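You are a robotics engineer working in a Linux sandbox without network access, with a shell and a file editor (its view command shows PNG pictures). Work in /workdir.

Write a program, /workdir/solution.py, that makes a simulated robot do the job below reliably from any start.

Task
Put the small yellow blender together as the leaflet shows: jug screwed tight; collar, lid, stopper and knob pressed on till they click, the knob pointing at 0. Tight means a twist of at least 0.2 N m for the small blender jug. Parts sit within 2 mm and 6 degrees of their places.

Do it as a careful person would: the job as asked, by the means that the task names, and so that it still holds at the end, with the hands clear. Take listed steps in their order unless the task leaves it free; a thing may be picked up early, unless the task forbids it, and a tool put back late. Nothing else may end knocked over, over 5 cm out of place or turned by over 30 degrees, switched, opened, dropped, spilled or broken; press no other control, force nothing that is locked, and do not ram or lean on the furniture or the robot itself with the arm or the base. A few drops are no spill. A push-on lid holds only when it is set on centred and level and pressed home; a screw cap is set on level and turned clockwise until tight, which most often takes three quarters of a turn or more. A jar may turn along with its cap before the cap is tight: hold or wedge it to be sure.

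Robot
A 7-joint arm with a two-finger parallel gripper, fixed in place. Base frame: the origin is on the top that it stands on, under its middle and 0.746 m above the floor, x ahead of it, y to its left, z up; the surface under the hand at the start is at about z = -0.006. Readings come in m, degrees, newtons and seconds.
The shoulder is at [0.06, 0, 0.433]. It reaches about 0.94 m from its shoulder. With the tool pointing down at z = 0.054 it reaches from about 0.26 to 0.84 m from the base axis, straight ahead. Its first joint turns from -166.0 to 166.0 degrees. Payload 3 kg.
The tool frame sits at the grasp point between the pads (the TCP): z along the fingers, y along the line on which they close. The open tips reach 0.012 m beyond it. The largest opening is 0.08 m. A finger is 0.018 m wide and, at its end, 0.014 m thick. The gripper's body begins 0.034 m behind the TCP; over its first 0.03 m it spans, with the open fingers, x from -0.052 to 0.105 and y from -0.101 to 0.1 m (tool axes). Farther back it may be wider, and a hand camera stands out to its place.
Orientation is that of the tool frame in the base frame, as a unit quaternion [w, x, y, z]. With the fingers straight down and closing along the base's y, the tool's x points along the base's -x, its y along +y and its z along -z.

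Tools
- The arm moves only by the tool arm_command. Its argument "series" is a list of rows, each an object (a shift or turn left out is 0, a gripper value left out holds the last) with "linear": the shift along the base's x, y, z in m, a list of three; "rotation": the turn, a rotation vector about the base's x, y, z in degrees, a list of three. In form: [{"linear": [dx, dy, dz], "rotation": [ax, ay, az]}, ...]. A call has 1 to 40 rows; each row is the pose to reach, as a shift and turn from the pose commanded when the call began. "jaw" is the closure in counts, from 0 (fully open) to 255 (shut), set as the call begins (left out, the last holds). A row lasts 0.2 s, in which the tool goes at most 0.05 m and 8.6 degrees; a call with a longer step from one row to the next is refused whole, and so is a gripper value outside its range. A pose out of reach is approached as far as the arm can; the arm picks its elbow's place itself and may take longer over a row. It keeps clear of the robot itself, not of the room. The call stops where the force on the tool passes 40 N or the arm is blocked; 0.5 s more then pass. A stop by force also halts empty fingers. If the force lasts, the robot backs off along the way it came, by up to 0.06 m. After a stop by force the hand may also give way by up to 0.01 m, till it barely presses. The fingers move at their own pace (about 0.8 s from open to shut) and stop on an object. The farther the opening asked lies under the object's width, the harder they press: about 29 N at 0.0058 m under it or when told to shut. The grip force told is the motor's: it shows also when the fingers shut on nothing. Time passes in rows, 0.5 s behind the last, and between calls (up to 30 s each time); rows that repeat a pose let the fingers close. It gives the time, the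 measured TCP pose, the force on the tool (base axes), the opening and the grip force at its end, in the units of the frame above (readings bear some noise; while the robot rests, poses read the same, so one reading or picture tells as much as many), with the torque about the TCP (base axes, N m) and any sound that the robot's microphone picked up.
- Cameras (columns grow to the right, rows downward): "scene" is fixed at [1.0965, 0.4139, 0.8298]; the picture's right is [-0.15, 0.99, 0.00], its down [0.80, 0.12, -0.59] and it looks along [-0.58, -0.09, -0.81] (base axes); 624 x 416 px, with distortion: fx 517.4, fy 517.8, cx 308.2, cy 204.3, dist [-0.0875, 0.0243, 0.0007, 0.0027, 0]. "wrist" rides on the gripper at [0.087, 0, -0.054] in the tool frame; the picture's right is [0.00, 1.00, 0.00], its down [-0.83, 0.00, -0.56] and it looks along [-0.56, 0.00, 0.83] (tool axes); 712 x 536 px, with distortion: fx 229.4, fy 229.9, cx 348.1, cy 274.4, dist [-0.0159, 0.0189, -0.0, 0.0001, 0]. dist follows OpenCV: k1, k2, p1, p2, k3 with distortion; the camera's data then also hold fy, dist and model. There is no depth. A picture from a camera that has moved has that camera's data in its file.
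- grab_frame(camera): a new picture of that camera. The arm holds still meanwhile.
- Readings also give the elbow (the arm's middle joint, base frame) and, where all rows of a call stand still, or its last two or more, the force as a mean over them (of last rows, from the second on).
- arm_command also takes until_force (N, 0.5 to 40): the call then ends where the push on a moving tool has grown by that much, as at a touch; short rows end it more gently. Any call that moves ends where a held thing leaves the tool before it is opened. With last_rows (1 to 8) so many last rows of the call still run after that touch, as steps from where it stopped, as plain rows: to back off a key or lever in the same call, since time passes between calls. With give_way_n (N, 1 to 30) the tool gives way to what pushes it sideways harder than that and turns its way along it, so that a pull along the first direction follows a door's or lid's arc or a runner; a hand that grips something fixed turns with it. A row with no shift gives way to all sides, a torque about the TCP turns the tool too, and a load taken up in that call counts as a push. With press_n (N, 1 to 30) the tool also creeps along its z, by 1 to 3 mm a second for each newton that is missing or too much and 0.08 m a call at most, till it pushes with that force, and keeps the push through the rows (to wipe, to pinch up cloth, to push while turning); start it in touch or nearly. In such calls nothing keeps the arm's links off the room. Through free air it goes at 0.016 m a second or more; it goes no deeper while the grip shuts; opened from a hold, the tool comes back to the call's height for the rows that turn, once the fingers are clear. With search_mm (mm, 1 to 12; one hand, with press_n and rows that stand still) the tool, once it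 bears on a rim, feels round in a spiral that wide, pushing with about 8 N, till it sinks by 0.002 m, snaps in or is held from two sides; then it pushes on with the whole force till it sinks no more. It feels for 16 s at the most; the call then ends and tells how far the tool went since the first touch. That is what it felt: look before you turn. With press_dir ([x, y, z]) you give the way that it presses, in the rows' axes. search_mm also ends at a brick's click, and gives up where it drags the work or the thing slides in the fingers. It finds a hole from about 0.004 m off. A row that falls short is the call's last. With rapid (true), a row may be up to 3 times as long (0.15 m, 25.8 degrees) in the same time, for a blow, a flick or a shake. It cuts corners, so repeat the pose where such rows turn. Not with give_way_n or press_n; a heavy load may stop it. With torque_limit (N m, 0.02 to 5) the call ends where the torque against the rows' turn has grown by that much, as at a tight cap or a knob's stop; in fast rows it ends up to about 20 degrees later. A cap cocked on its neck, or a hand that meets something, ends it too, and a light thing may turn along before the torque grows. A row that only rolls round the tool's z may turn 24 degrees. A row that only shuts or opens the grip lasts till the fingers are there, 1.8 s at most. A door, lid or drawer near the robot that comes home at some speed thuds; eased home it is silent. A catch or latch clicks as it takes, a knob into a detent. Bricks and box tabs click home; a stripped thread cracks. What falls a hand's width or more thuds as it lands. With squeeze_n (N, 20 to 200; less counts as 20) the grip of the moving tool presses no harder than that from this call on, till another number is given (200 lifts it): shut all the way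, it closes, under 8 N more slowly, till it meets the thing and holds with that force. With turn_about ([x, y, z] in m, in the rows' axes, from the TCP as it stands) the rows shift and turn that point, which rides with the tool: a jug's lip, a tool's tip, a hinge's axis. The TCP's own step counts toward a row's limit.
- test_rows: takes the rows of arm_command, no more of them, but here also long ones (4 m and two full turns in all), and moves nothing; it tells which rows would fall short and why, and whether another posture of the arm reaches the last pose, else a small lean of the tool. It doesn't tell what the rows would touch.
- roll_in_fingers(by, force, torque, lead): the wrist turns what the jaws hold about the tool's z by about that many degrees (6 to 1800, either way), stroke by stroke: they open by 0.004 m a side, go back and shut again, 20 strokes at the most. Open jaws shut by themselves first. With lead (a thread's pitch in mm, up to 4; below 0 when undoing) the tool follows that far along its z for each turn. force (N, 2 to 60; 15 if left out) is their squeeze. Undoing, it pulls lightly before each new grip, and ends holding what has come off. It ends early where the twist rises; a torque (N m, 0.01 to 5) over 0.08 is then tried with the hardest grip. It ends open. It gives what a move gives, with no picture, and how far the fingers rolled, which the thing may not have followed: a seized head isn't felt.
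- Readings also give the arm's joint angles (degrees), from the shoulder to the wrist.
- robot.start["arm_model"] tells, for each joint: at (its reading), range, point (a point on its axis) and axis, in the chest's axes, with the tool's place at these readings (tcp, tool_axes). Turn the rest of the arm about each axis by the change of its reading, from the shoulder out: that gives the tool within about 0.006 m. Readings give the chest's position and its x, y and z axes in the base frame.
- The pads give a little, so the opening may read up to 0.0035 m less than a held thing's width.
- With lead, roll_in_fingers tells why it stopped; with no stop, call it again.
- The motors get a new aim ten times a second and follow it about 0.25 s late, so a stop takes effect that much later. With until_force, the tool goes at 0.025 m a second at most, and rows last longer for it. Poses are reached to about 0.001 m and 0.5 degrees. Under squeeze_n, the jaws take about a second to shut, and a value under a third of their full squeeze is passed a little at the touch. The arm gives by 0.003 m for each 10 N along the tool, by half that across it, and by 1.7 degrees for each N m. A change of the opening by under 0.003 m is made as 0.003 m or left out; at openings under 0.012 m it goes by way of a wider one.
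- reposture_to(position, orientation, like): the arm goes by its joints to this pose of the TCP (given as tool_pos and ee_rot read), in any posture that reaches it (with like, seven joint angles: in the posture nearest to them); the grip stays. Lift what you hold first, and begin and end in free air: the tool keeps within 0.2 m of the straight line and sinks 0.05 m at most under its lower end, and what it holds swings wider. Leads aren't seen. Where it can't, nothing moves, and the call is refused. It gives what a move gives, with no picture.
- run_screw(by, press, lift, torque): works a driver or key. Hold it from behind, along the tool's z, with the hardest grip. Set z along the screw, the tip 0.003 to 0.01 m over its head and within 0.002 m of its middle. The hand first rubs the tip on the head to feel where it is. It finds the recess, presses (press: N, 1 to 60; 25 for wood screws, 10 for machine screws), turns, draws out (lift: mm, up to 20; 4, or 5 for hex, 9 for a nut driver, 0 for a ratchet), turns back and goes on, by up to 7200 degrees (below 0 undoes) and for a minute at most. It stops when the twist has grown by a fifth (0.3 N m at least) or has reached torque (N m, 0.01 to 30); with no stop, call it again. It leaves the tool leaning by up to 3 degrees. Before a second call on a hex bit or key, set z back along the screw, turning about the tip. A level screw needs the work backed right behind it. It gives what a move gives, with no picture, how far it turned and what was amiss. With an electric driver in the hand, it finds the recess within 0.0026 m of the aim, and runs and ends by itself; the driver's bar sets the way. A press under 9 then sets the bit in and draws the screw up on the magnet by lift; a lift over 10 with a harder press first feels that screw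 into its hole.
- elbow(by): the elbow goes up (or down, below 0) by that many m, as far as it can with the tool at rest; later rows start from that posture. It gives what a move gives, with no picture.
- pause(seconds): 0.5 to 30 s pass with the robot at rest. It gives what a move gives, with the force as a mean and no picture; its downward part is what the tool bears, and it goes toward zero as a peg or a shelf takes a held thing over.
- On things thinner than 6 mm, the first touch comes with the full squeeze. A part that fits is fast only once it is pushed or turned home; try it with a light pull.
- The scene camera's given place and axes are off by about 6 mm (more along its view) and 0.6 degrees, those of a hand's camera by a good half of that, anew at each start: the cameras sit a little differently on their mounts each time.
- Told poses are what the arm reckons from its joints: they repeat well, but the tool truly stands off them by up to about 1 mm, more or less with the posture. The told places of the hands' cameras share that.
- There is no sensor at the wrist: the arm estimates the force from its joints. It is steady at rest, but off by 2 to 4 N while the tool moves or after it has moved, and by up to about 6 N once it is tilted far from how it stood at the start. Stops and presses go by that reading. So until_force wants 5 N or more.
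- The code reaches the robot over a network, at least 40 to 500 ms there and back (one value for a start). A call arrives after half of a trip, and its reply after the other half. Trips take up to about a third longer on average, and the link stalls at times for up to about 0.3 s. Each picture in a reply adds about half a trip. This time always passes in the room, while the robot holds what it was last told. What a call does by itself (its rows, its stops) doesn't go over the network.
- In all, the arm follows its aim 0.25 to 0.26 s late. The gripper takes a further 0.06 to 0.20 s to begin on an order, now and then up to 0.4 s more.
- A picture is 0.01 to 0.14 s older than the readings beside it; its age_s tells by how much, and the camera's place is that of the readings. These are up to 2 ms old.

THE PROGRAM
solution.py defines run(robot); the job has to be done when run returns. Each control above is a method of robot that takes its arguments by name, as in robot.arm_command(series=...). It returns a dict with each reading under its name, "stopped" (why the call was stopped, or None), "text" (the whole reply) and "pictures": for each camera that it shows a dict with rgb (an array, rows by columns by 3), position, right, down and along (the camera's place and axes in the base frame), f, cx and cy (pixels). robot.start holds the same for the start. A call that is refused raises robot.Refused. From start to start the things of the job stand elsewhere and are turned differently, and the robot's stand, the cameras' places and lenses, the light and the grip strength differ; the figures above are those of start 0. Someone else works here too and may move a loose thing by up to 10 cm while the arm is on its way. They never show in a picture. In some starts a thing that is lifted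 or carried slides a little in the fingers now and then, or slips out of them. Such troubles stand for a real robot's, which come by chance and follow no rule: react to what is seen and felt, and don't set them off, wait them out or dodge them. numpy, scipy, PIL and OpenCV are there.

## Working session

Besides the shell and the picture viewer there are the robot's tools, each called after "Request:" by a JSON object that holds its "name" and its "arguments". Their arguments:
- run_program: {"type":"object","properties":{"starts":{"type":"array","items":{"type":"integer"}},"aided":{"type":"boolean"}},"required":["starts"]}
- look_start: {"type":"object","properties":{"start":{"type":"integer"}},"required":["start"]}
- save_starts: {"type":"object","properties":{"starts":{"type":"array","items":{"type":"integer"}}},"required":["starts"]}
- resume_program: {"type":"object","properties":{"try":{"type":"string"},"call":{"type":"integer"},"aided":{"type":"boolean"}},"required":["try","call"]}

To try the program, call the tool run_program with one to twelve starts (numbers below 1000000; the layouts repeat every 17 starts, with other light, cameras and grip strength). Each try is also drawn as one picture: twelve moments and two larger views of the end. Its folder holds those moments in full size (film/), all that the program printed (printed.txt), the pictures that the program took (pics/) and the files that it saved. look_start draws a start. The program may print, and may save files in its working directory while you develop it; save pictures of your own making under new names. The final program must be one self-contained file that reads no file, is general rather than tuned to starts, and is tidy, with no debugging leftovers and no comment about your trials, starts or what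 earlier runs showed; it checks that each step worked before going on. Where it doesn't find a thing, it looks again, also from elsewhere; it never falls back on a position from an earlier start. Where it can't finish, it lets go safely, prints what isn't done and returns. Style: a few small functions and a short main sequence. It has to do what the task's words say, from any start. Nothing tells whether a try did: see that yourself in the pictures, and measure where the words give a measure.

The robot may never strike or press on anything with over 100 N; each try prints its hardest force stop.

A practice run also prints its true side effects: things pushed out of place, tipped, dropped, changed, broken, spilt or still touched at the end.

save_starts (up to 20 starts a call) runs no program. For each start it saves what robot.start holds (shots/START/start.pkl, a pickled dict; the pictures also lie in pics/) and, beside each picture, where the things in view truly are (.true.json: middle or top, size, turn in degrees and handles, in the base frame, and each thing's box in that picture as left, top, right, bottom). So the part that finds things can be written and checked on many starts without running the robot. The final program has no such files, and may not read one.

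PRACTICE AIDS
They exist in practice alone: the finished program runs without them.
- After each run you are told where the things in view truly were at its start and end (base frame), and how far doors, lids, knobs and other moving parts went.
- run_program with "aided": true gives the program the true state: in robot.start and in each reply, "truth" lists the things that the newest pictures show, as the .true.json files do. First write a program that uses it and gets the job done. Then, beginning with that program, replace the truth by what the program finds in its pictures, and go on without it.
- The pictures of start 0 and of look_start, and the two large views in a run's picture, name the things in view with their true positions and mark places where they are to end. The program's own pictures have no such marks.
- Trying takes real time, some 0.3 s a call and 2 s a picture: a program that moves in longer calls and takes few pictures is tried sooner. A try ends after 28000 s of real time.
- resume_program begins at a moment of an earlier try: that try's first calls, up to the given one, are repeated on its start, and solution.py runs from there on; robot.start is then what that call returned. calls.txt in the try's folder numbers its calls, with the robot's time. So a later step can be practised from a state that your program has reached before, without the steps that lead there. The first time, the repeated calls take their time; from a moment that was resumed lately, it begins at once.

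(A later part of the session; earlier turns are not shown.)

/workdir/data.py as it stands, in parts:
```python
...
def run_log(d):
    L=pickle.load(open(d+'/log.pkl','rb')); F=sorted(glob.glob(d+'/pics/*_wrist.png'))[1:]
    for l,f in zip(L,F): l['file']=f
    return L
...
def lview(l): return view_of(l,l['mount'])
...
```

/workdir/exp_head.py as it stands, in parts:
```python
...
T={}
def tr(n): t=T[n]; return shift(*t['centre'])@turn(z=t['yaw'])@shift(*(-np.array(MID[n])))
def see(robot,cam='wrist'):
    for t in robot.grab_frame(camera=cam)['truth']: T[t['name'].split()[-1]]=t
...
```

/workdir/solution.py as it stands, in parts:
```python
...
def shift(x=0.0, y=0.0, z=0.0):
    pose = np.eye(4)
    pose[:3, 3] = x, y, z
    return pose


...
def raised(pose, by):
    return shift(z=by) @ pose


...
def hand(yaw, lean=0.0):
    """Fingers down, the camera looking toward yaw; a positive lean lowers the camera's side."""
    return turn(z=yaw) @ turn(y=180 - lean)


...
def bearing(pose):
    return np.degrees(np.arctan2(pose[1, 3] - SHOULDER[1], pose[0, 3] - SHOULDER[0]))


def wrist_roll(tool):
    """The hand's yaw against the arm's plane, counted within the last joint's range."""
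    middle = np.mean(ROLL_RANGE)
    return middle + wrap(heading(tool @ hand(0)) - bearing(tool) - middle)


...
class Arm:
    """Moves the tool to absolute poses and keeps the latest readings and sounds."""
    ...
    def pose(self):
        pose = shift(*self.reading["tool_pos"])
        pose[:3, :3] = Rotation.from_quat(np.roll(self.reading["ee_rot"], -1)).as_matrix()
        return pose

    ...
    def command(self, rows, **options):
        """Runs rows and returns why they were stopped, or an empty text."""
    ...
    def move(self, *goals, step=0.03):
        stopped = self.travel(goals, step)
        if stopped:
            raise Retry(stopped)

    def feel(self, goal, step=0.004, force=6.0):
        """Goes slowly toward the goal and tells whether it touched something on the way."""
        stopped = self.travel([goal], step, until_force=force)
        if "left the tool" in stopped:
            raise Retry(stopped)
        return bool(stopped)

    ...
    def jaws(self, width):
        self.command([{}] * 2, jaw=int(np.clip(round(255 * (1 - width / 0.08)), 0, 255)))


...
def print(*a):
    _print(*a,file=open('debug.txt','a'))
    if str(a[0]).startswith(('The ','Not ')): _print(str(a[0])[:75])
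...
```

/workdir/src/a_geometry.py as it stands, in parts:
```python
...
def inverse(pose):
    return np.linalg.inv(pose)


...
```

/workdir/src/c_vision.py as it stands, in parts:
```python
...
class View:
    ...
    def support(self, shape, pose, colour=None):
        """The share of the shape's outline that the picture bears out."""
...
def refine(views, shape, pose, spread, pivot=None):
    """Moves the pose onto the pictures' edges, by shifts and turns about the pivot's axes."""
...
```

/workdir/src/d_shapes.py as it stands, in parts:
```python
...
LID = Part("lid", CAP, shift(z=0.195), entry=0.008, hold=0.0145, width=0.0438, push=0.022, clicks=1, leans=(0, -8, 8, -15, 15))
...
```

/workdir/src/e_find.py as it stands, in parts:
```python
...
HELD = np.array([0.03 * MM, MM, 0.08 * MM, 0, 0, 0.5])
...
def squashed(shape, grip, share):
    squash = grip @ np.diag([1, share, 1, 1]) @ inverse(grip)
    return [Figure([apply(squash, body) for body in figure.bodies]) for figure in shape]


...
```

```bash
cd /workdir && cat dbg.py build.sh sub.py st.py exp_head.py data.py; ls runs | tail -12
```

```text
# ======== debug
import pickle, time as _time
np.set_printoptions(precision=2,suppress=True,linewidth=200)
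_print=print
def print(*a):
    _print(*a,file=open('debug.txt','a'))
    if str(a[0]).startswith(('The ','Not ')): _print(str(a[0])[:75])
MID=dict(base=(0,-.029,.0415),collar=(0,0,.015),rotor=(0,0,.018),gasket=(0,0,.0018),jug=(-.0195,0,.0575),lid=(0,0,.013),stopper=(0,0,.0115),knob=(0,0,.0085))
D=dict(T={},log=[],B=None)
def _six(d): return np.r_[d[:3,3]*1e3,turn_between(np.eye(4),d)]
def _true(n): t=D['T'][n]; return shift(*t['centre'])@turn(z=t['yaw'])@shift(*(-np.array(MID[n])))
def _wrap(owner,name,after):
    get=(lambda:getattr(owner,name)) if owner else (lambda:globals()[name]); f=get()
    def g(*a,**k):
        r=f(*a,**k); after(r,*a,**k); return r
    setattr(owner,name,g) if owner else globals().__setitem__(name,g)
def _init(r,b,robot):
    D['B']=b; grab=robot.grab_frame
    class R:
        def __getattr__(s,k): return getattr(robot,k)
        def grab_frame(s,camera):
            r=grab(camera=camera)
            for t in r.get('truth',[]): D['T'][t['name'].split()[-1]]=t
            if camera=='wrist':
                import sys; f=sys._getframe(); tags=[]; part=None
                while f: tags.append(f.f_code.co_name); part=part or f.f_locals.get('part'); f=f.f_back
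                D['log'].append(dict(tag=[t for t in tags if t not in('g','grab_frame','look','look_down_on')][0],part=part and part.name,truth=dict(D['T']),tool=b.arm.pose,opening=b.arm.opening,mount=b.mount,base=b.base,board=b.board,loose={p.name:v for p,v in b.loose.items()},fitted={p.name:v for p,v in b.fitted.items()},grip=D.get('grip')))
                pickle.dump(D['log'],open('log.pkl','wb'))
            return r
    b.robot=R()
_wrap(Bench,'__init__',_init)
def _h(): return 1e3*(D['B'].arm.pose[2,3]-D['B'].base[2,3])
def _t(): return '[%d #%d]'%(D['B'].arm.reading['time_s'],len(D['log'])-1)
def _picked(r,b,part):
    D['grip']=r[0]; u=b.arm.pose@hand(0); print(_t(),part.name.upper(),'yaw %d lean %d open %.4f F %.0f'%(wrap(heading(u)-heading(b.board)),tilt(u),b.arm.opening,b.arm.reading['grip_force']),'dz %.1f'%(1e3*(b.loose[part][2,3]-b.board[2,3]-part.rest)))
_wrap(None,'pick_up',_picked)
_wrap(None,'grip_as_seen',lambda r,b,part,grip:print('  in hand',((inverse(r)-inverse(grip))[:3,3]*1e3),turn_between(inverse(grip),inverse(r)),b.arm.opening,'%.2f %.2f'%(DBG[1][0],DBG[2][0]),*(['TRUE',((np.array(D['T'][part.name]['centre'])-apply(b.arm.pose@inverse(grip),MID[part.name]))@b.arm.pose[:3,:3]*1e3).round(1),D['T'][part.name]['tilt']] if part.name in D['T'] else [])))
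_wrap(Arm,'feel',lambda r,a,goal,*x,**k:r and print('  touch h %.1f short %.1f'%(_h(),1e3*(a.pose-goal)[2,3]),(a.pose-goal)[:2,3]*1e3))
_wrap(Arm,'press',lambda r,a,f,*x,**k:print('  press',f,k or '','h %.1f'%_h(),(a.force@turn(z=bearing(a.pose))[:3,:3]).round(1),(a.reading['stopped'] or '')[18:60]))
def _cmd(r,a,rows,**k):
    if a.reading.get('heard'): print('    heard',a.reading['heard'],'t',a.reading['time_s'],'rows',len(rows),[x for x in k if x not in('press_dir','turn_about')])
_wrap(Arm,'command',_cmd)
_wrap(None,'jug_on_base',lambda r,b:print('  jug on base',_six(inverse(b.base@JUG.seat)@r)[[0,1,2,5]],'base',_six(inverse(b.board)@b.base)[[0,1,5]]))
_wrap(None,'take_rim',lambda r,b,j:print('  rim',b.arm.opening,b.arm.reading['ft_force'],round(wrist_roll(b.arm.pose))))
def _ins(r,b,part):
    if r[1] is None: return print('  inspect none')
    print('  inspect %.2f'%r[0],_six(inverse(b.base@part.seat)@r[1])[[0,1,5]],'base',_six(inverse(b.board)@b.base)[[0,1,5]],*(['TRUE',_six(inverse(_true('base')@part.seat)@_true(part.name))[[0,1,2,5]].round(1),D['T'][part.name]['tilt']] if part.name in D['T'] else []))
_wrap(None,'inspect',_ins)
def _end(r,arm):
    b=D['B']; b.robot.grab_frame(camera='wrist'); b.robot.grab_frame(camera='scene'); _print('catches',arm.snaps-arm.pops,'pops',arm.pops)
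_wrap(None,'withdraw',_end)
cd /workdir; cat $(ls src/*.py | sort) > solution.py; [ "$1" = final ] || cat dbg.py >> solution.py; python3 -m py_compile solution.py
def sub(f,a,b):
    f='src/'+[x for x in sorted(__import__('os').listdir('src')) if x.startswith(f+'_')][0] if len(f)==1 else f
    s=open(f).read(); assert s.count(a)==1,(f,s.count(a),a); open(f,'w').write(s.replace(a,b))
import sys,glob,re
pat,key=sys.argv[1],sys.argv[2]; out={}
for f in sorted(glob.glob(pat+'/debug.txt')):
    part=None
    for l in open(f):
        m=re.match(r'\[.*?\] ([A-Z]+)',l)
        if m: part=m.group(1)
        if re.search(key,l) and (len(sys.argv)<4 or part and part.lower() in sys.argv[3]): out.setdefault(part,[]).append(f.split('start')[1].split('/')[0]+':'+re.sub(r'\s+',' ',re.sub(key,'',l)).replace('[ ','[').replace(' ]',']').replace('TRUE','T'))
for k,v in out.items(): print(k,*v,sep='\n ')

np.set_printoptions(precision=1,suppress=True,linewidth=200)
MID=dict(base=(0,-.029,.0415),collar=(0,0,.015),rotor=(0,0,.018),gasket=(0,0,.0018),jug=(-.0195,0,.0575),lid=(0,0,.013),stopper=(0,0,.0115),knob=(0,0,.0085))
T={}
def tr(n): t=T[n]; return shift(*t['centre'])@turn(z=t['yaw'])@shift(*(-np.array(MID[n])))
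def see(robot,cam='wrist'):
    for t in robot.grab_frame(camera=cam)['truth']: T[t['name'].split()[-1]]=t
def say(A,tag,*names):
    r=A.reading; b=tr('base'); print(tag,(inverse(b)@A.pose)[:3,3]*1e3,r['ft_force'],r.get('heard') or '',(r['stopped'] or '')[17:50],*[(n,T[n]['foot_top_z'],T[n]['yaw'],T[n]['tilt']) for n in names])
import glob,pickle,numpy as np,sys,time
from tools import load,montage,above,look_at
for f in sorted(glob.glob('src/[a-z]_*.py')): exec(compile(open(f).read(),f,'exec'))
np.set_printoptions(precision=2,suppress=True,linewidth=220)
MID=dict(base=(0,-.029,.0415),collar=(0,0,.015),rotor=(0,0,.018),gasket=(0,0,.0018),jug=(-.0195,0,.0575),lid=(0,0,.013),stopper=(0,0,.0115),knob=(0,0,.0085))
def true_pose(t,n): return shift(*t['centre'])@turn(z=t['yaw'])@shift(*(-np.array(MID[n])))
def run_log(d):
    L=pickle.load(open(d+'/log.pkl','rb')); F=sorted(glob.glob(d+'/pics/*_wrist.png'))[1:]
    for l,f in zip(L,F): l['file']=f
    return L
def draw(v,shape,pose,size=110,zoom=3,gamma=.6):
    p,n=v.outline(shape,pose); u=v.project(apply(pose,p)); m=v.project(apply(pose,np.vstack([*shape.bodies,*shape.marks]))); m=(m.min(0)+m.max(0))/2
    M=np.array([[zoom,0,zoom*(size/2-m[0])],[0,zoom,zoom*(size/2-m[1])]]); im=cv2.warpAffine((255*(v.lens['rgb']/255.)**gamma).astype(np.uint8),M,(int(size*zoom),)*2,flags=cv2.INTER_CUBIC)
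    if len(u):
        c=v.edges(u,n,1.25)[1]
        for q,w in zip(u@M[:,:2].T+M[:,2],c): cv2.circle(im,(int(q[0]*4),int(q[1]*4)),4,(0,255,0) if w>.5 else (255,0,255),-1,cv2.LINE_AA,2)
    return im
def draw(v,shape,pose,size=110,zoom=3,gamma=.6):
    p,n=v.outline(shape,pose); u=v.project(apply(pose,p)); m=v.project(apply(pose,np.vstack([b for f in shape for b in f.bodies]))); m=np.clip(m,0,[712,536])
    if size is None: size=1.25*np.ptp(m,axis=0).max(); zoom=zoom/size
    m=(m.min(0)+m.max(0))/2
    M=np.array([[zoom,0,zoom*(size/2-m[0])],[0,zoom,zoom*(size/2-m[1])]]); im=cv2.warpAffine((255*(v.lens['rgb']/255.)**gamma).astype(np.uint8),M,(int(round(size*zoom)),)*2,flags=cv2.INTER_CUBIC)
    if len(u):
        c=v.edges(u,n,1.25)[1]
        for q,w in zip(u@M[:,:2].T+M[:,2],c): cv2.circle(im,(int(q[0]*4),int(q[1]*4)),4,(0,255,0) if w>.5 else (255,0,255),-1,cv2.LINE_AA,2)
    return im
RUNS=['runs/015_start%d'%i for i in(1,2,4,5,6,7,9,12)]+['runs/014_start11']
def view_of(l,mount=np.eye(4),extra=()): return View(load(l['file']),mount,[apply(l['tool'],b) for b in fingers(l['opening'])]+list(extra),.72)
def six(d): return np.r_[d[:3,3]*1e3,turn_between(np.eye(4),d)]
PN={p.name:p for p in PARTS}
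def lview(l): return view_of(l,l['mount'])
def lbench(l):
    b=Bench.__new__(Bench); b.base=l['base']; b.board=l['board']; b.mount=l['mount']; b.loose={PN[k]:v for k,v in l['loose'].items()}; b.fitted={PN[k]:v for k,v in l['fitted'].items()}; return b
028_start3
029_start3
030_start3
031_start4
032_start10
032_start11
032_start2
032_start4
032_start6
032_start7
032_start8
032_start9
```

```bash
cd /workdir && cut -c1-170 runs/032_start10/debug.txt; echo ======; cut -c1-170 runs/032_start11/debug.txt | sed -n '/JUG/,$p'
```

```text
[58 #9] COLLAR yaw 4 lean 0 open 0.0577 F 35 dz 0.6
The collar: stopped in row 4: the held thing left the tool; the commanded pose is now the measured one
[73 #11] COLLAR yaw 6 lean 0 open 0.0577 F 36 dz 0.7
  in hand [-0.03  0.25  0.04] [-0.   -0.   -0.36] 0.0577 0.68 0.68 TRUE [-2.3 -0.6 -0. ] 0
  touch h 99.4 short 4.8 [-0.24  0.28]
  touch h 114.9 short 4.6 [1.13 0.88]
  press 7  h 114.8 [1.4 1.5 6. ] 
  press 11  h 114.7 [ 1.4  0.7 10.3] 
  press 15  h 114.8 [-1.2  0.9 15.6] 
    heard snap t 102.9 rows 5 ['press_n']
  press 20  h 113.9 [-2.3  1.8 20.5] 
   proud -0.1 1 [-1.1  1.1  1.8] [-1.3  0.1  6.6]
  inspect 0.56 [-0.47 -0.52  0.74] base [-0.06 -0.02  0.01] TRUE [ 0.5  0.2 -0.5 -0. ] 0
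[120 #15] ROTOR yaw 0 lean 0 open 0.0109 F 35 dz 0.5
  in hand [-0.07 -0.32 -0.26] [-0.   -0.    0.24] 0.0109 0.96 0.97 TRUE [-1.6 -1.2  0.3] 0
  touch h 110.7 short 5.1 [ 0.15 -0.43]
  inspect 0.88 [-0.15 -1.13 -0.23] base [ 0.21 -0.06 -0.06] TRUE [-0.1 -0.6 -0.5 -1. ] 0
[154 #19] GASKET yaw 0 lean 0 open 0.0062 F 35 dz 0.4
  in hand [ 0.1  -0.28  0.77] [-0.  0. -0.] 0.0062 0.96 0.95 TRUE [-0.2 -1.6 -0.3] 0
  touch h 121.9 short 3.3 [-0.26 -0.13]
  inspect 0.67 [ -0.08  -1.18 -11.69] base [-0.07  0.11 -0.09] TRUE [ 0.6 -1.2 -0.3  2. ] 0
[185 #23] JUG yaw 16 lean 2 open 0.0053 F 35 dz 0.1
  in hand [0.25 0.92 0.45] [-0.37  0.01  0.25] 0.0053 0.76 0.74 TRUE [2.8 4.4 1. ] 0
  touch h 197.9 short 5.2 [ 0.54 -0.13]
  jug on base [  0.    -0.     6.29 170.67] base [-0.23 -0.38 -0.05]
  rim 0.0034 [-0.7, 2.6, 0.7] 192
    heard pop t 226.0 rows 26 ['press_n', 'torque_limit']
    heard snap t 234.7 rows 2 ['jaw']
  jug on base [   0.      0.      2.97 -120.78] base [-0.46  0.17  0.13]
   stroke 292 [-0.2  -0.01 -0.09]
    heard pop t 254.9 rows 2 ['jaw']
  rim 0.0053 [0.1, 2.0, 1.4] 200
  jug on base [  0.    -0.     1.56 -29.63] base [ 0.25 -0.68  0.08]
   stroke 557 [-0.12 -0.08  0.11 -0.15 -0.18 -0.02  0.17  0.25  0.34  0.55  0.29  0.49  0.56]
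  inspect 0.82 [ 0.    0.   -9.19] base [ 0.92 -0.01 -0.67] TRUE [-0.4 -0.7  1.  -9. ] 0
The lid: it has been moved
The lid: no place to look from
The lid: no place to look from
The lid: no place to look from
The lid: no place to look from
The lid: no place to look from
Not done: lid, stopper, knob (the lid would not go on)
======
[166 #21] JUG yaw 5 lean 2 open 0.0037 F 33 dz 0.0
  in hand [-0.24 -0.16  0.06] [-0.31 -0.16 -0.11] 0.0036 0.76 0.78 TRUE [1.4 0.4 0.7] 0
  touch h 196.7 short 5.1 [-0.1  -0.36]
  jug on base [   0.      0.      6.46 -177.27] base [-0.09 -0.26  0.07]
  rim 0.0039 [1.5, -2.0, -0.6] 201
    heard pop t 213.5 rows 26 ['press_n', 'torque_limit']
    heard snap t 216.7 rows 2 ['jaw']
  jug on base [   0.     -0.      2.85 -117.  ] base [ 0.09 -0.06  0.81]
   stroke 300 [-0.06 -0.14 -0.08]
  rim 0.0054 [0.6, -3.2, -0.5] 172
    heard pop t 257.0 rows 4 ['press_n']
  jug on base [0.   0.   1.37 2.86] base [-0.03 -0.4  -0.18]
   stroke 554 [ 0.1  -0.01  0.11  0.15  0.18  0.19  0.41  0.08  0.36  0.27  0.47  0.58]
  inspect 0.85 [0. 0. 3.] base [ 0.13 -0.26 -0.74] TRUE [-1.7 -0.6  1.   2. ] 0
[308 #30] LID yaw -1 lean 0 open 0.0342 F 5 dz 0.7
  in hand [-0.16  0.13  0.18] [-0.   -0.   -0.15] 0.0341 0.79 0.80 TRUE [-0.1 -0.   1.1] 0
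  touch h 225.1 short 5.9 [ 0.32 -0.19]
  touch h 235.4 short 5.9 [1.58 1.07]
  press 7  h 234.1 [-1.7 -2.5  7.4] 
  press 11  h 234.1 [-0.2 -1.1 10.5] 
  press 15  h 234.0 [-0.7 -1.3 14.9] 
    heard snap t 339.4 rows 5 ['press_n']
  press 20  h 233.1 [-1.4  1.3 21.8] 
   proud -0.2 1 [-1.1 -0.8 -0.5] [-1.   0.6  8.4]
  inspect 0.98 [-0.   -0.   -0.36] base [-0.03 -0.15 -0.4 ] TRUE [-1.   0.1  0.5  0. ] 0
[358 #34] STOPPER yaw 14 lean 8 open 0.0355 F 33 dz 0.1
  in hand [-0.   -0.07  0.03] [0.   0.   0.06] 0.0355 0.98 0.96 TRUE [ 0.3 -0.   0. ] 0
  touch h 236.4 short 3.6 [ 0.4  -0.09]
  touch h 248.6 short 4.0 [1.68 0.16]
  press 7  h 248.3 [-0.5 -1.6  8.2] 
    heard snap t 386.1 rows 5 ['press_n']
  press 11  h 247.2 [-0.9 -1.7 11.4] 
   proud -1.1 2 [-0.4 -1.3 -0.7] [ 0.9 -2.4  4.5]
  inspect 1.00 [-0.36  3.41  0.53] base [ 0.6  -3.7  -0.46] TRUE [ -1.    0.1  -1.  -15. ] 0
[409 #39] KNOB yaw 140 lean 22 open 0.0271 F 33 dz 0.1
  in hand [-0.01 -0.6  -0.1 ] [-0.   -0.    0.33] 0.0271 0.93 0.73 TRUE [-0.1 -0.8  0.7] 0
  touch h 60.8 short 4.0 [ 0.02 -0.55]
  press 7  h 60.6 [-1.2 -2.   6.9] 
  press 11  h 60.6 [-0.4 -1.6 11. ] 
    heard snap t 427.6 rows 5 ['press_n']
  press 15  h 59.5 [ 0.4  1.  15.4] 
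  inspect 0.72 [-0.02 -0.07 -0.65] base [ 0.12 -0.64 -0.15] TRUE [-0.3 -0.4  0.   0. ] 0
```

```bash
cd /workdir && sed -n 1,14p runs/032_start11/debug.txt | cut -c1-120; awk '{print}' runs/032_start11/calls.txt | cut -c1-130 | awk -F'[ :]+' '{print}' | sed -n '62,100p'; cat exp.py | head -40; grep -c pop runs/0[23]*/debug.txt | tr '\n' ' ' | sed 's/runs\///g; s/\/debug.txt//g'
```

```text
[59 #9] COLLAR yaw 4 lean 0 open 0.0578 F 33 dz 0.9
  in hand [ 0.02 -0.37 -0.21] [ 0.   -0.   -0.57] 0.0578 0.64 0.64 TRUE [-0.7 -0.4  0.4] 0
  touch h 100.0 short 5.5 [-0.01 -0.16]
  touch h 115.6 short 5.3 [1.22 0.62]
  press 7  h 115.3 [-0.7 -1.2  7.8] 
    heard snap t 84.7 rows 5 ['press_n']
  press 11  h 114.1 [-2.1 -1.2 11.8] 
   proud 0.1 1 [-0.3 -1.4 -0.8] [-2.1 -2.9  5.6]
  inspect 0.59 [-0.25  0.02  0.31] base [ 0.19 -0.1  -0.01] TRUE [-0.1 -0.3  0.5  0. ] 0
[102 #13] ROTOR yaw 0 lean 0 open 0.0109 F 33 dz 0.7
  in hand [-0.02 -0.16  0.05] [-0.   -0.    0.03] 0.0109 0.99 0.97 TRUE [-0.3 -0.3  0.6] 0
  touch h 111.4 short 5.1 [ 0.24 -0.02]
  inspect 0.84 [ 0.9  -0.19  0.07] base [ 0.04 -0.03  0.02] TRUE [ 0.8 -0.8  0.5  1. ] 0
[136 #17] GASKET yaw 0 lean 0 open 0.0062 F 33 dz -0.0
62 122.2 s arm_command
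63 124.2 s arm_command
64 124.3 s grab_frame
65 128.1 s arm_command
66 128.2 s grab_frame
67 129.9 s arm_command
68 132.1 s arm_command
69 132.1 s grab_frame
70 133.2 s arm_command
71 135.2 s arm_command
72 136.4 s arm_command
73 137.8 s arm_command
74 142.4 s arm_command
75 142.5 s grab_frame
76 145.0 s arm_command
77 146.2 s arm_command
78 148.6 s arm_command
79 149.8 s arm_command
80 151.3 s arm_command
81 153.3 s arm_command
82 153.4 s grab_frame
83 156.9 s arm_command
84 157.0 s grab_frame
85 159.1 s arm_command
86 161.1 s arm_command
87 161.1 s grab_frame
88 162.2 s arm_command
89 165.4 s arm_command
90 166.6 s arm_command
91 168.0 s arm_command
92 174.6 s arm_command
93 174.7 s grab_frame
94 178.7 s arm_command
95 182.7 s arm_command
96 184.3 s arm_command
97 185.5 s arm_command
98 187.5 s arm_command
99 190.7 s arm_command
100 190.8 s grab_frame
def run(robot):
    A=Arm(robot); A.free_moves=0; see(robot); see(robot,'scene')
    A.move(raised(A.aim,.025),step=.01); say(A,'up'); A.jaws(.06); see(robot)
    t=tr('lid')@shift(z=.0275)@turn(z=heading(A.aim@hand(0))-heading(tr('lid')))@hand(0)
    A.feel(t); A.jaws(0); say(A,A.opening)
    for i in range(5):
        A.travel([raised(A.aim,.001)],.001); say(A,'pull')
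    see(robot,'scene'); say(A,'','lid','jug')
    A.travel([t],.001); say(A,'down'); A.press(20); say(A,'press')
    for a in (10,30,60,-90,-10):
        tw=turn_jug(A,t[:3,3],-a,int(abs(a)/5)); say(A,'turn %d %.2f'%(a,tw)); A.press(20); say(A,' press'); A.press(2); A.jaws(.06); see(robot); see(robot,'scene'); say(A,' open','lid','jug'); A.jaws(0)
    A.jaws(.06)
020_start0:1 020_start1:2 020_start2:1 020_start3:1 020_start4:4 020_start5:3 020_start6:4 020_start7:3 032_start10:2 032_start11:2 032_start2:1 032_start4:0 032_start6:2 032_start7:2 032_start8:1 032_start9:1 
```

```bash
cd /workdir && cat > exp.py <<'E'
def run(robot):
    A=Arm(robot); A.free_moves=0; see(robot)
    j=tr('jug'); print(T['jug'])
    def s(tag): r=A.reading; print(tag,'z %.1f'%((A.pose[2,3]-j[2,3]-.115)*1e3),'o',r['opening'],'g',r['grip_force'],r['ft_force'],r['torque'],r.get('heard') or '',(r['stopped'] or '')[17:50])
    t=shift(*j[:3,3])@shift(z=.115)@hand(bearing(j)+195)
    A.jaws(.036); A.move(raised(t,.05)); A.feel(raised(t,.0)); s('in')
    for w in (.042,.046,.050,.054,.058):
        A.jaws(w); s(w)
        if A.reading['grip_force']>15: break
    for i in range(3):
        A.command([{'rotation':[0,0,-10*min(k,6)]} for k in range(1,9)],press_n=8,press_dir=[0,0,-1],torque_limit=.5); s('turn')
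    see(robot); see(robot,'scene'); print(T['jug'])
    A.jaws(.036); s('shut')
E
bash build.sh final; cat exp_head.py exp.py >> solution.py
```

```text
(no output)
```

Request:
{"name": "resume_program", "arguments": {"try": "032_start11", "call": 100, "aided": true}}

```text
start 11: the program ran to its end; ended at 219 s after 15 calls; force stops 0; side effects: none; picture: runs/033_start11/film.png
truly, at the start (base frame, m): yellow motor base middle [0.532, 0.242, 0.043], turned 29.0 degrees; steel rotor middle [0.354, 0.048, 0.021], turned 29.0 degrees; rubber gasket middle [0.339, 0.177, 0.01], turned 29.0 degrees; screw collar middle [0.441, 0.097, 0.017], turned 41.0 degrees; small blender jug middle [0.668, 0.349, 0.059], turned 49.0 degrees; small jug lid middle [0.807, 0.406, 0.015], turned 29.0 degrees; white stopper middle [0.797, 0.281, 0.013], turned 29.0 degrees; speed knob middle [0.71, 0.232, 0.01], turned 79.0 degrees; blue drying board middle [0.543, 0.223, 0.001], turned 29.0 degrees
truly, at the end (base frame, m): yellow motor base middle [0.532, 0.241, 0.043], turned 29.0 degrees; steel rotor middle [0.518, 0.268, 0.094], turned 29.0 degrees; rubber gasket middle [0.518, 0.266, 0.087], turned 34.0 degrees; screw collar middle [0.518, 0.267, 0.089], turned 28.0 degrees; small blender jug middle [0.501, 0.256, 0.151], turned 32.0 degrees; small jug lid middle [0.807, 0.406, 0.015], turned 29.0 degrees; white stopper middle [0.797, 0.281, 0.013], turned 29.0 degrees; speed knob middle [0.71, 0.232, 0.01], turned 79.0 degrees; blue drying board middle [0.543, 0.223, 0.001], turned 29.0 degrees; small blender leaflet middle [0.382, 0.466, 0.124], turned 32.0 degrees
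{'name': 'small blender jug', 'centre': [0.535, 0.278, 0.153], 'size': [0.127, 0.088, 0.115], 'yaw': -148.0, 'tilt': 0, 'foot_top_z': [0.096, 0.211]}
in z 0.2 o 0.0356 g 0.0 [0.1, -0.7, -0.9] [-0.12, -0.1, 0.03]  
0.042 z 0.1 o 0.0416 g 0.1 [0.0, -0.7, -0.2] [-0.07, -0.16, -0.23]  
0.046 z 0.1 o 0.0456 g 0.2 [0.0, -0.9, 0.0] [-0.05, -0.16, -0.23]  
0.05 z 0.1 o 0.049 g 0.0 [0.6, -1.4, 0.0] [0.0, -0.14, -0.2]  
0.054 z -0.0 o 0.0505 g 0.0 [0.3, -1.2, 0.0] [-0.01, -0.15, -0.2]  
0.058 z -0.0 o 0.0515 g 0.0 [-0.1, -1.1, -0.1] [-0.01, -0.16, -0.2]  
turn z -0.8 o 0.0516 g 0.0 [-0.1, -2.9, 8.1] [-0.08, 0.22, 0.01] pop 
turn z -1.3 o 0.0516 g 0.0 [-3.3, -3.9, 8.8] [-0.01, 0.1, 0.03]  
turn z -2.1 o 0.0516 g 0.0 [-3.6, -3.9, 8.2] [0.09, -0.09, -0.07]  
{'name': 'small blender jug', 'centre': [0.501, 0.256, 0.151], 'size': [0.127, 0.088, 0.115], 'yaw': 33.0, 'tilt': 0, 'foot_top_z': [0.093, 0.209]}
shut z -6.1 o 0.0356 g 0.0 [-0.1, -1.3, 0.1] [0.12, -0.06, -0.02] snap
```

```bash
cd /workdir && python3 -c "
from data import *
for s in (10,11):
  L=run_log('runs/032_start%d'%s)
  for i,l in enumerate(L):
    if l['tag']=='jug_on_base': print(s,i,np.round(l['base'][:3,3],5).tolist())
"
cat > exp.py <<'E'
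def run(robot):
    A=Arm(robot); A.free_moves=0; see(robot)
    j=tr('jug'); j[:2,3]=CEN
    def s(tag): r=A.reading; print(tag,((A.pose-j)[:3,3]-[0,0,.115])*1e3,'o',r['opening'],r['ft_force'],r['torque'][2],r.get('heard') or '',(r['stopped'] or '')[17:50])
    t=shift(*j[:3,3])@shift(z=.115)@hand(bearing(j)+15)
    A.jaws(.042); A.move(raised(t,.05)); A.feel(raised(t,.0)); 
    for k in range(3):
        if k: A.command([{'rotation':[0,0,min(i,5)*18]} for i in range(1,7)])
        A.jaws(.042); s('in'); A.jaws(.058); s('out')
        if k<2: A.jaws(.042); s('in')
    for i in range(6):
        A.command([{'rotation':[0,0,-8*min(k,6)],'linear':[0,0,-.0006*min(k,6)/6]} for k in range(1,9)],torque_limit=.5); s('turn')
    A.jaws(.036); s('shut')
E
```

```text
10 25 [0.47774, 0.31704, 0.00314]
10 26 [0.47793, 0.31656, 0.00314]
10 27 [0.4774, 0.31684, 0.00314]
11 23 [0.51754, 0.26705, 0.00172]
11 24 [0.5178, 0.26678, 0.00172]
11 25 [0.51786, 0.26704, 0.00172]
```

```bash
cd /workdir && echo "CEN=(0.5178,0.26678)" >> exp.py; bash build.sh final; cat exp_head.py exp.py >> solution.py
```

```text
(no output)
```

Request:
{"name": "resume_program", "arguments": {"try": "032_start11", "call": 100, "aided": true}}

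```text
start 11: the program ran to its end; ended at 239 s after 21 calls; force stops 0; side effects: none; picture: runs/034_start11/film.png
truly, at the start (base frame, m): yellow motor base middle [0.532, 0.242, 0.043], turned 29.0 degrees; steel rotor middle [0.354, 0.048, 0.021], turned 29.0 degrees; rubber gasket middle [0.339, 0.177, 0.01], turned 29.0 degrees; screw collar middle [0.441, 0.097, 0.017], turned 41.0 degrees; small blender jug middle [0.668, 0.349, 0.059], turned 49.0 degrees; small jug lid middle [0.807, 0.406, 0.015], turned 29.0 degrees; white stopper middle [0.797, 0.281, 0.013], turned 29.0 degrees; speed knob middle [0.71, 0.232, 0.01], turned 79.0 degrees; blue drying board middle [0.543, 0.223, 0.001], turned 29.0 degrees
truly, at the end (base frame, m): yellow motor base middle [0.532, 0.241, 0.043], turned 29.0 degrees; steel rotor middle [0.518, 0.267, 0.094], turned 30.0 degrees; rubber gasket middle [0.518, 0.266, 0.088], turned 36.0 degrees; screw collar middle [0.518, 0.267, 0.089], turned 29.0 degrees; small blender jug middle [0.513, 0.287, 0.15], turned -75.0 degrees; small jug lid middle [0.807, 0.406, 0.015], turned 29.0 degrees; white stopper middle [0.797, 0.281, 0.013], turned 29.0 degrees; speed knob middle [0.71, 0.231, 0.01], turned 79.0 degrees; blue drying board middle [0.543, 0.223, 0.001], turned 29.0 degrees; small blender leaflet middle [0.382, 0.466, 0.124], turned 32.0 degrees
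in [ 0.4 -0.5 -0.3] o 0.0416 [-0.1, -1.5, -1.2] 0.01  
out [ 0.2 -0.3 -0.5] o 0.0516 [-1.3, -1.4, -1.6] 0.15  
in [ 0.2 -0.3 -0.5] o 0.0416 [-0.2, -2.5, -1.2] 0.14  
in [ 0.2 -0.6 -0.2] o 0.0416 [1.2, -0.8, -0.3] -0.05  
out [ 0.2 -0.6 -0.2] o 0.0498 [0.9, -1.5, -0.7] -0.03  
in [ 0.2 -0.6 -0.3] o 0.0428 [1.0, -1.0, -0.8] -0.01  
in [ 0.3 -0.1 -0. ] o 0.0428 [0.6, -1.1, -0.9] 0.17  
out [ 0.2 -0.1 -0.1] o 0.0517 [0.4, -1.1, -0.8] 0.18  
turn [ 0.3 -0.2 -0.6] o 0.0517 [0.4, -1.9, -1.5] 0.01  
turn [-0.2 -0.2 -1.1] o 0.0517 [-0.5, -1.9, -1.3] -0.1  
turn [-0.4 -0.2 -1.6] o 0.0517 [-0.3, -1.8, -1.2] -0.15  
turn [-0.1 -0.3 -2.2] o 0.0517 [0.2, -2.3, -0.5] -0.1  
turn [-0.2 -0.1 -2.9] o 0.0517 [-0.2, -1.6, -1.3] 0.0  
turn [ 0.   0.  -3.4] o 0.0517 [-1.0, -1.4, -0.7] -0.01  
shut [-0.1  0.  -3.4] o 0.0357 [-1.2, -1.9, -0.7] 0.03
```

```bash
cd /workdir && tail -2 runs/034_start11/calls.txt; cat > exp.py <<'E'
CEN=(0.5178,0.26678)
def run(robot):
    A=Arm(robot); A.free_moves=0; see(robot);see(robot,'scene')
    j=tr('jug'); j[:2,3]=CEN
    def s(tag): r=A.reading; print(tag,round(wrist_roll(A.pose),1),((A.pose-j)[:3,3]-[0,0,.115])*1e3,'o',r['opening'],r['ft_force'],r['torque'][2],r.get('heard') or '',(r['stopped'] or '')[17:50])
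    A.command([{'rotation':[0,0,min(i,14)*21]} for i in range(1,16)]); s('back')
    A.jaws(.058); s('out'); A.jaws(.058); s('out')
    A.command([{'rotation':[0,0,-8*min(k,30)],'linear':[0,0,-.0015*min(k,30)/30]} for k in range(1,33)],torque_limit=.5); s('turn')
    for i in range(16):
        A.command([{'rotation':[0,0,-1.5*min(k,2)]} for k in range(1,5)]); s('step')
        if A.reading['torque'][2]>.6: break
    A.jaws(.036); s('shut')
E
bash build.sh final; cat exp_head.py exp.py >> solution.py
```

```text
120 237.9 s arm_command
121 239.1 s arm_command
```

Request:
{"name": "resume_program", "arguments": {"try": "034_start11", "call": 121, "aided": true}}

```text
start 11: the program ran to its end; ended at 267 s after 13 calls; force stops 0; side effects: none; picture: runs/035_start11/film.png
truly, at the start (base frame, m): yellow motor base middle [0.532, 0.242, 0.043], turned 29.0 degrees; steel rotor middle [0.354, 0.048, 0.021], turned 29.0 degrees; rubber gasket middle [0.339, 0.177, 0.01], turned 29.0 degrees; screw collar middle [0.441, 0.097, 0.017], turned 41.0 degrees; small blender jug middle [0.668, 0.349, 0.059], turned 49.0 degrees; small jug lid middle [0.807, 0.406, 0.015], turned 29.0 degrees; white stopper middle [0.797, 0.281, 0.013], turned 29.0 degrees; speed knob middle [0.71, 0.232, 0.01], turned 79.0 degrees; blue drying board middle [0.543, 0.223, 0.001], turned 29.0 degrees
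truly, at the end (base frame, m): yellow motor base middle [0.532, 0.241, 0.043], turned 27.0 degrees; steel rotor middle [0.518, 0.267, 0.095], turned 26.0 degrees; rubber gasket middle [0.518, 0.266, 0.089], turned 32.0 degrees; screw collar middle [0.518, 0.267, 0.09], turned 25.0 degrees; small blender jug middle [0.5, 0.257, 0.148], turned 29.0 degrees; small jug lid middle [0.807, 0.406, 0.015], turned 29.0 degrees; white stopper middle [0.797, 0.281, 0.013], turned 29.0 degrees; speed knob middle [0.71, 0.231, 0.01], turned 79.0 degrees; blue drying board middle [0.543, 0.223, 0.001], turned 29.0 degrees; small blender leaflet middle [0.382, 0.466, 0.124], turned 32.0 degrees
back 201.0 [ 0.2 -0.1 -0.9] o 0.0357 [0.7, -2.5, -0.8] -0.03  
out 200.8 [ 0.3  0.2 -0.9] o 0.0503 [0.8, -1.8, -0.9] -0.05  
out 200.8 [ 0.3  0.2 -0.9] o 0.0503 [0.7, -1.8, -1.0] -0.05  
turn -39.0 [-0.1  0.1 -2.3] o 0.0503 [-2.8, -2.7, -1.1] 0.14 pop 
step -41.4 [-0.3  0.1 -2.3] o 0.0503 [-1.7, -2.1, 0.3] 0.09  
step -44.4 [-0.3  0.1 -2.3] o 0.0503 [-1.7, -2.2, -0.1] 0.3  
step -47.4 [ 0.2  0.2 -2.3] o 0.0503 [-1.4, -1.8, -0.8] 0.06  
step -50.3 [-0.4  0.2 -2.4] o 0.0503 [-2.4, -2.6, 0.0] 0.28  
step -53.2 [ 0.3  0.2 -2.4] o 0.0503 [-1.1, -2.2, 0.3] 0.22  
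step -55.3 [ 0.1  0.4 -2.1] o 0.0503 [0.5, -1.9, 0.0] 0.71  
shut -57.0 [ 0.3 -0.1 -2.1] o 0.0362 [0.1, -2.4, -0.9] 0.0
```

```bash
cd /workdir && for s in 2 4 6 7 8 9; do grep -E "jug on base|heard pop|stroke" runs/032_start$s/debug.txt | sed -E 's/ +/ /g; s/base \[[^]]*\]$//; s/jug on base \[ ?-?0\. -?0\.//; s/(stroke [0-9]+).*/\1/' | tr '\n' ' '; echo; done; sed -i 's/-.0015\*min/-.0036*min/' exp.py; bash build.sh final; cat exp_head.py exp.py >> solution.py
```

```text
  6.5 -173.79]   heard pop t 256.4 rows 26 ['press_n', 'torque_limit']   2.84 -126.06]   stroke 311   0.44 2.95]   stroke 554 
  6.62 -177.15]    3.2 -116.85]   stroke 302   0.7 2.95]   stroke 547 
  6.51 -176.83]   heard pop t 210.0 rows 26 ['press_n', 'torque_limit']   2.77 -126.07]   stroke 308  heard pop t 261.5 rows 4 ['press_n']   0.56 -0.02]   stroke 550 
  6.41 -177.31]   heard pop t 270.3 rows 26 ['press_n', 'torque_limit']   2.87 -128.69]   stroke 311  heard pop t 305.6 rows 26 ['press_n', 'torque_limit']   0.25 -0.03]   stroke 544 
  6.45 -174.01]   heard pop t 269.0 rows 26 ['press_n', 'torque_limit']   2.96 -120.44]   stroke 307   0.69 6.1 ]   stroke 543 
 heard pop t 230.2 rows 15 ['until_force']   6.48 -177.3 ]    3.33 -120.03]   stroke 305   0.48 3.08]   stroke 544 
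```

Request:
{"name": "resume_program", "arguments": {"try": "034_start11", "call": 121, "aided": true}}

```text
start 11: the program ran to its end; ended at 267 s after 13 calls; force stops 0; side effects: none; picture: runs/036_start11/film.png
truly, at the start (base frame, m): yellow motor base middle [0.532, 0.242, 0.043], turned 29.0 degrees; steel rotor middle [0.354, 0.048, 0.021], turned 29.0 degrees; rubber gasket middle [0.339, 0.177, 0.01], turned 29.0 degrees; screw collar middle [0.441, 0.097, 0.017], turned 41.0 degrees; small blender jug middle [0.668, 0.349, 0.059], turned 49.0 degrees; small jug lid middle [0.807, 0.406, 0.015], turned 29.0 degrees; white stopper middle [0.797, 0.281, 0.013], turned 29.0 degrees; speed knob middle [0.71, 0.232, 0.01], turned 79.0 degrees; blue drying board middle [0.543, 0.223, 0.001], turned 29.0 degrees
truly, at the end (base frame, m): yellow motor base middle [0.531, 0.241, 0.043], turned 28.0 degrees; steel rotor middle [0.518, 0.267, 0.094], turned 26.0 degrees; rubber gasket middle [0.518, 0.266, 0.087], turned 32.0 degrees; screw collar middle [0.518, 0.267, 0.089], turned 25.0 degrees; small blender jug middle [0.5, 0.257, 0.147], turned 29.0 degrees; small jug lid middle [0.807, 0.406, 0.015], turned 29.0 degrees; white stopper middle [0.797, 0.281, 0.013], turned 29.0 degrees; speed knob middle [0.71, 0.231, 0.01], turned 79.0 degrees; blue drying board middle [0.543, 0.223, 0.001], turned 29.0 degrees; small blender leaflet middle [0.382, 0.466, 0.124], turned 32.0 degrees
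back 201.2 [ 0.2 -0.6 -0.9] o 0.0357 [0.7, -2.5, -0.7] -0.04  
out 201.0 [ 0.1 -0.3 -1. ] o 0.0503 [-0.9, -1.3, -0.6] -0.07  
out 201.0 [ 0.1 -0.3 -1. ] o 0.0503 [-0.7, -1.0, -0.6] -0.07  
turn -38.9 [ 0.1 -0.2 -3.7] o 0.0503 [-1.6, -3.5, 1.7] 0.19 pop 
step -41.5 [ 0.  -0.2 -3.7] o 0.0503 [-1.2, -2.3, 3.3] 0.17  
step -44.8 [ 0.  -0.2 -3.8] o 0.0503 [0.0, -2.6, 3.1] 0.26  
step -47.3 [ 0.  -0.2 -3.8] o 0.0503 [0.1, -2.8, 2.4] 0.18  
step -50.5 [ 0.  -0.2 -3.8] o 0.0503 [-0.1, -3.1, 3.3] 0.2  
step -53.2 [-0.1 -0.2 -3.9] o 0.0503 [-0.5, -1.9, 0.4] 0.36  
step -55.1 [-0.2  0.1 -3.7] o 0.0503 [0.2, -2.7, 2.6] 0.81  
shut -57.0 [ 0.6  0.1 -4.7] o 0.0363 [-0.3, -3.1, -0.4] -0.09 snap
```

```bash
cd /workdir && for s in 9 6; do sed -n '/LID/,/STOPPER/p' runs/032_start$s/debug.txt | cut -c1-130 | grep -v press; echo; done; python3 st.py 'runs/0[23]*' 'LID' | cut -c1-60
```

```text
[407 #34] LID yaw -49 lean 8 open 0.0382 F 20 dz 0.5
  in hand [ 2.32 -0.74 -2.3 ] [-0.05  2.54 -0.66] 0.038 0.53 0.73 TRUE [-1.4 -0.4  0.6] 0
  touch h 228.0 short 2.0 [-0.18 -0.4 ]
  in hand [ 1.94 -1.18 -2.57] [ 0.89  0.4  -0.44] 0.0421 0.41 0.72 TRUE [-1.  -0.5  0.2] 3
  touch h 229.5 short 3.8 [ 0.08 -0.02]
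  in hand [ 1.97 -0.71 -2.57] [ 0.95  0.17 -0.32] 0.0421 0.43 0.73 TRUE [-1.7  0.1  0.1] 3
  touch h 229.5 short 3.8 [-0.49  0.07]
  touch h 28.3 short 2.9 [ 1.6 -0.6]
The lid: it did not go into its seat
[465 #39] LID yaw -48 lean 7 open 0.0380 F 20 dz 0.7
  in hand [ 2.42  0.07 -2.3 ] [ 0.69  2.78 -0.23] 0.038 0.54 0.74 TRUE [-1.   0.5  0.2] 1
  touch h 230.1 short 3.6 [-0.07 -0.03]
  in hand [ 2.99  0.19 -2.45] [0.67 2.98 0.18] 0.0419 0.49 0.68 TRUE [-0.9  0.9  0.1] 0
  touch h 230.5 short 4.0 [0.38 0.23]
  in hand [ 3.13  0.03 -2.66] [0.77 3.1  0.25] 0.0419 0.50 0.71 TRUE [-0.8  1.1  0.7] 0
  touch h 230.2 short 3.9 [0.1  0.06]
The lid: it did not go into its seat
[525 #44] LID yaw 41 lean 7 open 0.0380 F 20 dz 0.7
  in hand [ 3.17 -0.79 -1.89] [ 0.05  3.18 -0.36] 0.038 0.50 0.76 TRUE [-0.8  0.3  1. ] 0
  touch h 230.1 short 3.5 [0.44 0.28]
  in hand [ 3.33 -1.08 -2.15] [0.28 3.2  0.27] 0.0419 0.51 0.71 TRUE [-0.5 -0.2  1.3] 0
  touch h 230.6 short 4.3 [0.01 0.48]
  in hand [ 3.23 -0.93 -2.27] [0.49 3.07 0.55] 0.0419 0.49 0.69 TRUE [-0.9 -0.1  0.6] 0
  touch h 230.6 short 4.4 [0.76 0.53]
  touch h 28.4 short 2.8 [0.3 0.2]
The lid: it did not go into its seat
[583 #49] LID yaw 41 lean 8 open 0.0380 F 21 dz 0.7
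  in hand [ 2.34 -0.28 -1.58] [-0.08  2.89 -0.31] 0.038 0.44 0.73 TRUE [-1.3  1.   1.1] 0
  touch h 230.4 short 3.6 [0.12 0.28]
  in hand [-0.04 -0.16  0.02] [-0.   -0.    0.11] 0.0419 0.51 0.68 TRUE [-0.9  0.5  0.9] 0
  touch h 225.0 short 5.0 [-0.44  0.04]
  touch h 234.1 short 4.6 [0.77 1.28]
   proud -0.3 2 [ 0.2 -1.2 -0.2] [1.3 0.4 5.8]
  inspect 0.98 [ 0.   -0.    0.15] base [0.26 1.08 0.74] TRUE [  1.    0.2   0.5 -45. ] 0
[647 #54] STOPPER yaw 11 lean 7 open 0.0356 F 34 dz 0.3

[308 #30] LID yaw 6 lean 0 open 0.0333 F 1 dz 0.3
The lid: stopped in row 4: the held thing left the tool; the commanded pose is now the measured one
[321 #32] LID yaw 0 lean 0 open 0.0338 F 2 dz 0.5
The lid: stopped in row 3: the held thing left the tool; the commanded pose is now the measured one
[335 #34] LID yaw -1 lean 0 open 0.0340 F 2 dz 0.5
The lid: stopped in row 4: the held thing left the tool; the commanded pose is now the measured one
[348 #36] LID yaw -1 lean 0 open 0.0320 F 7 dz 0.4
  in hand [-0.15 -0.21 -0.02] [ 0.   -0.    0.12] 0.032 0.69 0.78 TRUE [-0.7 -0.7 -0.1] 0
  touch h 223.6 short 4.8 [ 0.18 -0.05]
  touch h 234.4 short 5.0 [1.6  1.39]
   proud 0.1 2 [ 0.3 -1.6 -0.7] [ 0.7 -2.4  2.8]
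  inspect 0.98 [ 0.   -0.    0.02] base [ 0.92  0.36 -0.78] TRUE [ 0.4 -0.3  0.5 -1. ] 0
[394 #40] STOPPER yaw 0 lean 0 open 0.0358 F 29 dz 0.2

LID
 0:[362 #34] yaw 1 lean 0 open 0.0352 F 4 dz 0.5 
 1:[318 #32] yaw 0 lean 0 open 0.0353 F 5 dz 0.6 
 3:[337 #36] yaw -6 lean 0 open 0.0353 F 4 dz 0.1 
 4:[379 #34] yaw 3 lean 0 open 0.0342 F 4 dz 0.2 
 5:[422 #43] yaw -4 lean 0 open 0.0350 F 5 dz 0.2 
 6:[321 #33] yaw 1 lean 0 open 0.0349 F 4 dz 0.5 
 7:[343 #36] yaw 71 lean 8 open 0.0343 F 6 dz 0.4 
 11:[308 #30] yaw -1 lean 0 open 0.0342 F 5 dz 0.7 
 2:[369 #33] yaw 0 lean 0 open 0.0343 F 4 dz 0.5 
 4:[368 #33] yaw 1 lean 0 open 0.0338 F 5 dz 0.1 
 6:[308 #30] yaw 6 lean 0 open 0.0333 F 1 dz 0.3 
 6:[321 #32] yaw 0 lean 0 open 0.0338 F 2 dz 0.5 
 6:[335 #34] yaw -1 lean 0 open 0.0340 F 2 dz 0.5 
 6:[348 #36] yaw -1 lean 0 open 0.0320 F 7 dz 0.4 
 7:[363 #39] yaw 0 lean 0 open 0.0314 F 9 dz 0.4 
 8:[369 #37] yaw 0 lean 0 open 0.0343 F 6 dz 0.7 
 9:[407 #34] yaw -49 lean 8 open 0.0382 F 20 dz 0.5 
 9:[465 #39] yaw -48 lean 7 open 0.0380 F 20 dz 0.7 
 9:[525 #44] yaw 41 lean 7 open 0.0380 F 20 dz 0.7 
 9:[583 #49] yaw 41 lean 8 open 0.0380 F 21 dz 0.7 
```

```bash
cd /workdir && cat > t17.py <<'E'
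from data import *
for d in ['runs/032_start%d'%s for s in (9,6,7,2)]:
  for i,l in enumerate(run_log(d)):
    if l['tag']=='grip_as_seen' and l['part']=='lid' and i<45:
        v=lview(l); out=[]
        for sh in (.7,.75,.8,.85,.9,.95,1):
            shape=squashed(LID.shape,l['grip'],sh); p=refine([v],shape,l['tool']@inverse(l['grip']),HELD,l['tool']); out.append(v.support(shape,p))
        print(d[-7:],i,'%.3f'%(l['opening']/LID.width),np.array(out))
E
python3 t17.py
```

```text
_start9 35 0.868 [0.31 0.37 0.42 0.48 0.73 0.45 0.24]
_start9 36 0.961 [0.26 0.26 0.28 0.31 0.31 0.39 0.57]
_start9 37 0.961 [0.19 0.23 0.28 0.33 0.34 0.41 0.6 ]
_start9 40 0.868 [0.31 0.38 0.4  0.49 0.74 0.34 0.23]
_start9 41 0.957 [0.31 0.34 0.36 0.4  0.45 0.48 0.74]
_start9 42 0.957 [0.35 0.35 0.38 0.43 0.47 0.48 0.74]
_start6 37 0.731 [0.48 0.53 0.29 0.26 0.27 0.27 0.28]
_start7 40 0.717 [0.64 0.58 0.45 0.39 0.34 0.33 0.3 ]
_start2 34 0.783 [0.34 0.47 0.54 0.31 0.32 0.31 0.24]
```

```bash
cd /workdir && grep -hE "^The " runs/0[123]*/debug.txt | sed 's/; the commanded.*//' | sort | uniq -c | cut -c1-100; grep -lE "left the tool" runs/*/printed.txt runs/*/debug.txt | sed 's/runs.//; s/\/.*//' | sort -u | tr '\n' ' '
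```

```text
      2 The collar: it has been moved
      4 The collar: stopped in row 4: the held thing left the tool
     24 The knob: it did not click
     11 The lid: it did not click
      3 The lid: it did not go into its seat
      2 The lid: it has been moved
      5 The lid: no place to look from
      5 The lid: row 1 steps farther than a row can; nothing moved
      1 The lid: stopped in row 28: the held thing left the tool
      1 The lid: stopped in row 3: the held thing left the tool
      2 The lid: stopped in row 4: the held thing left the tool
      1 The lid: the finger met something
      7 The lid: the fingers did not get it
      1 The rotor: stopped in row 16: the held thing left the tool
      1 The rotor: stopped in row 7: the held thing left the tool
      2 The rotor: stopped in row 9: the held thing left the tool
005_start0 010_start0 013_start0 017_start7 019_start11 019_start7 020_start0 020_start1 020_start5 020_start6 020_start7 032_start10 032_start4 032_start6 032_start7 
```

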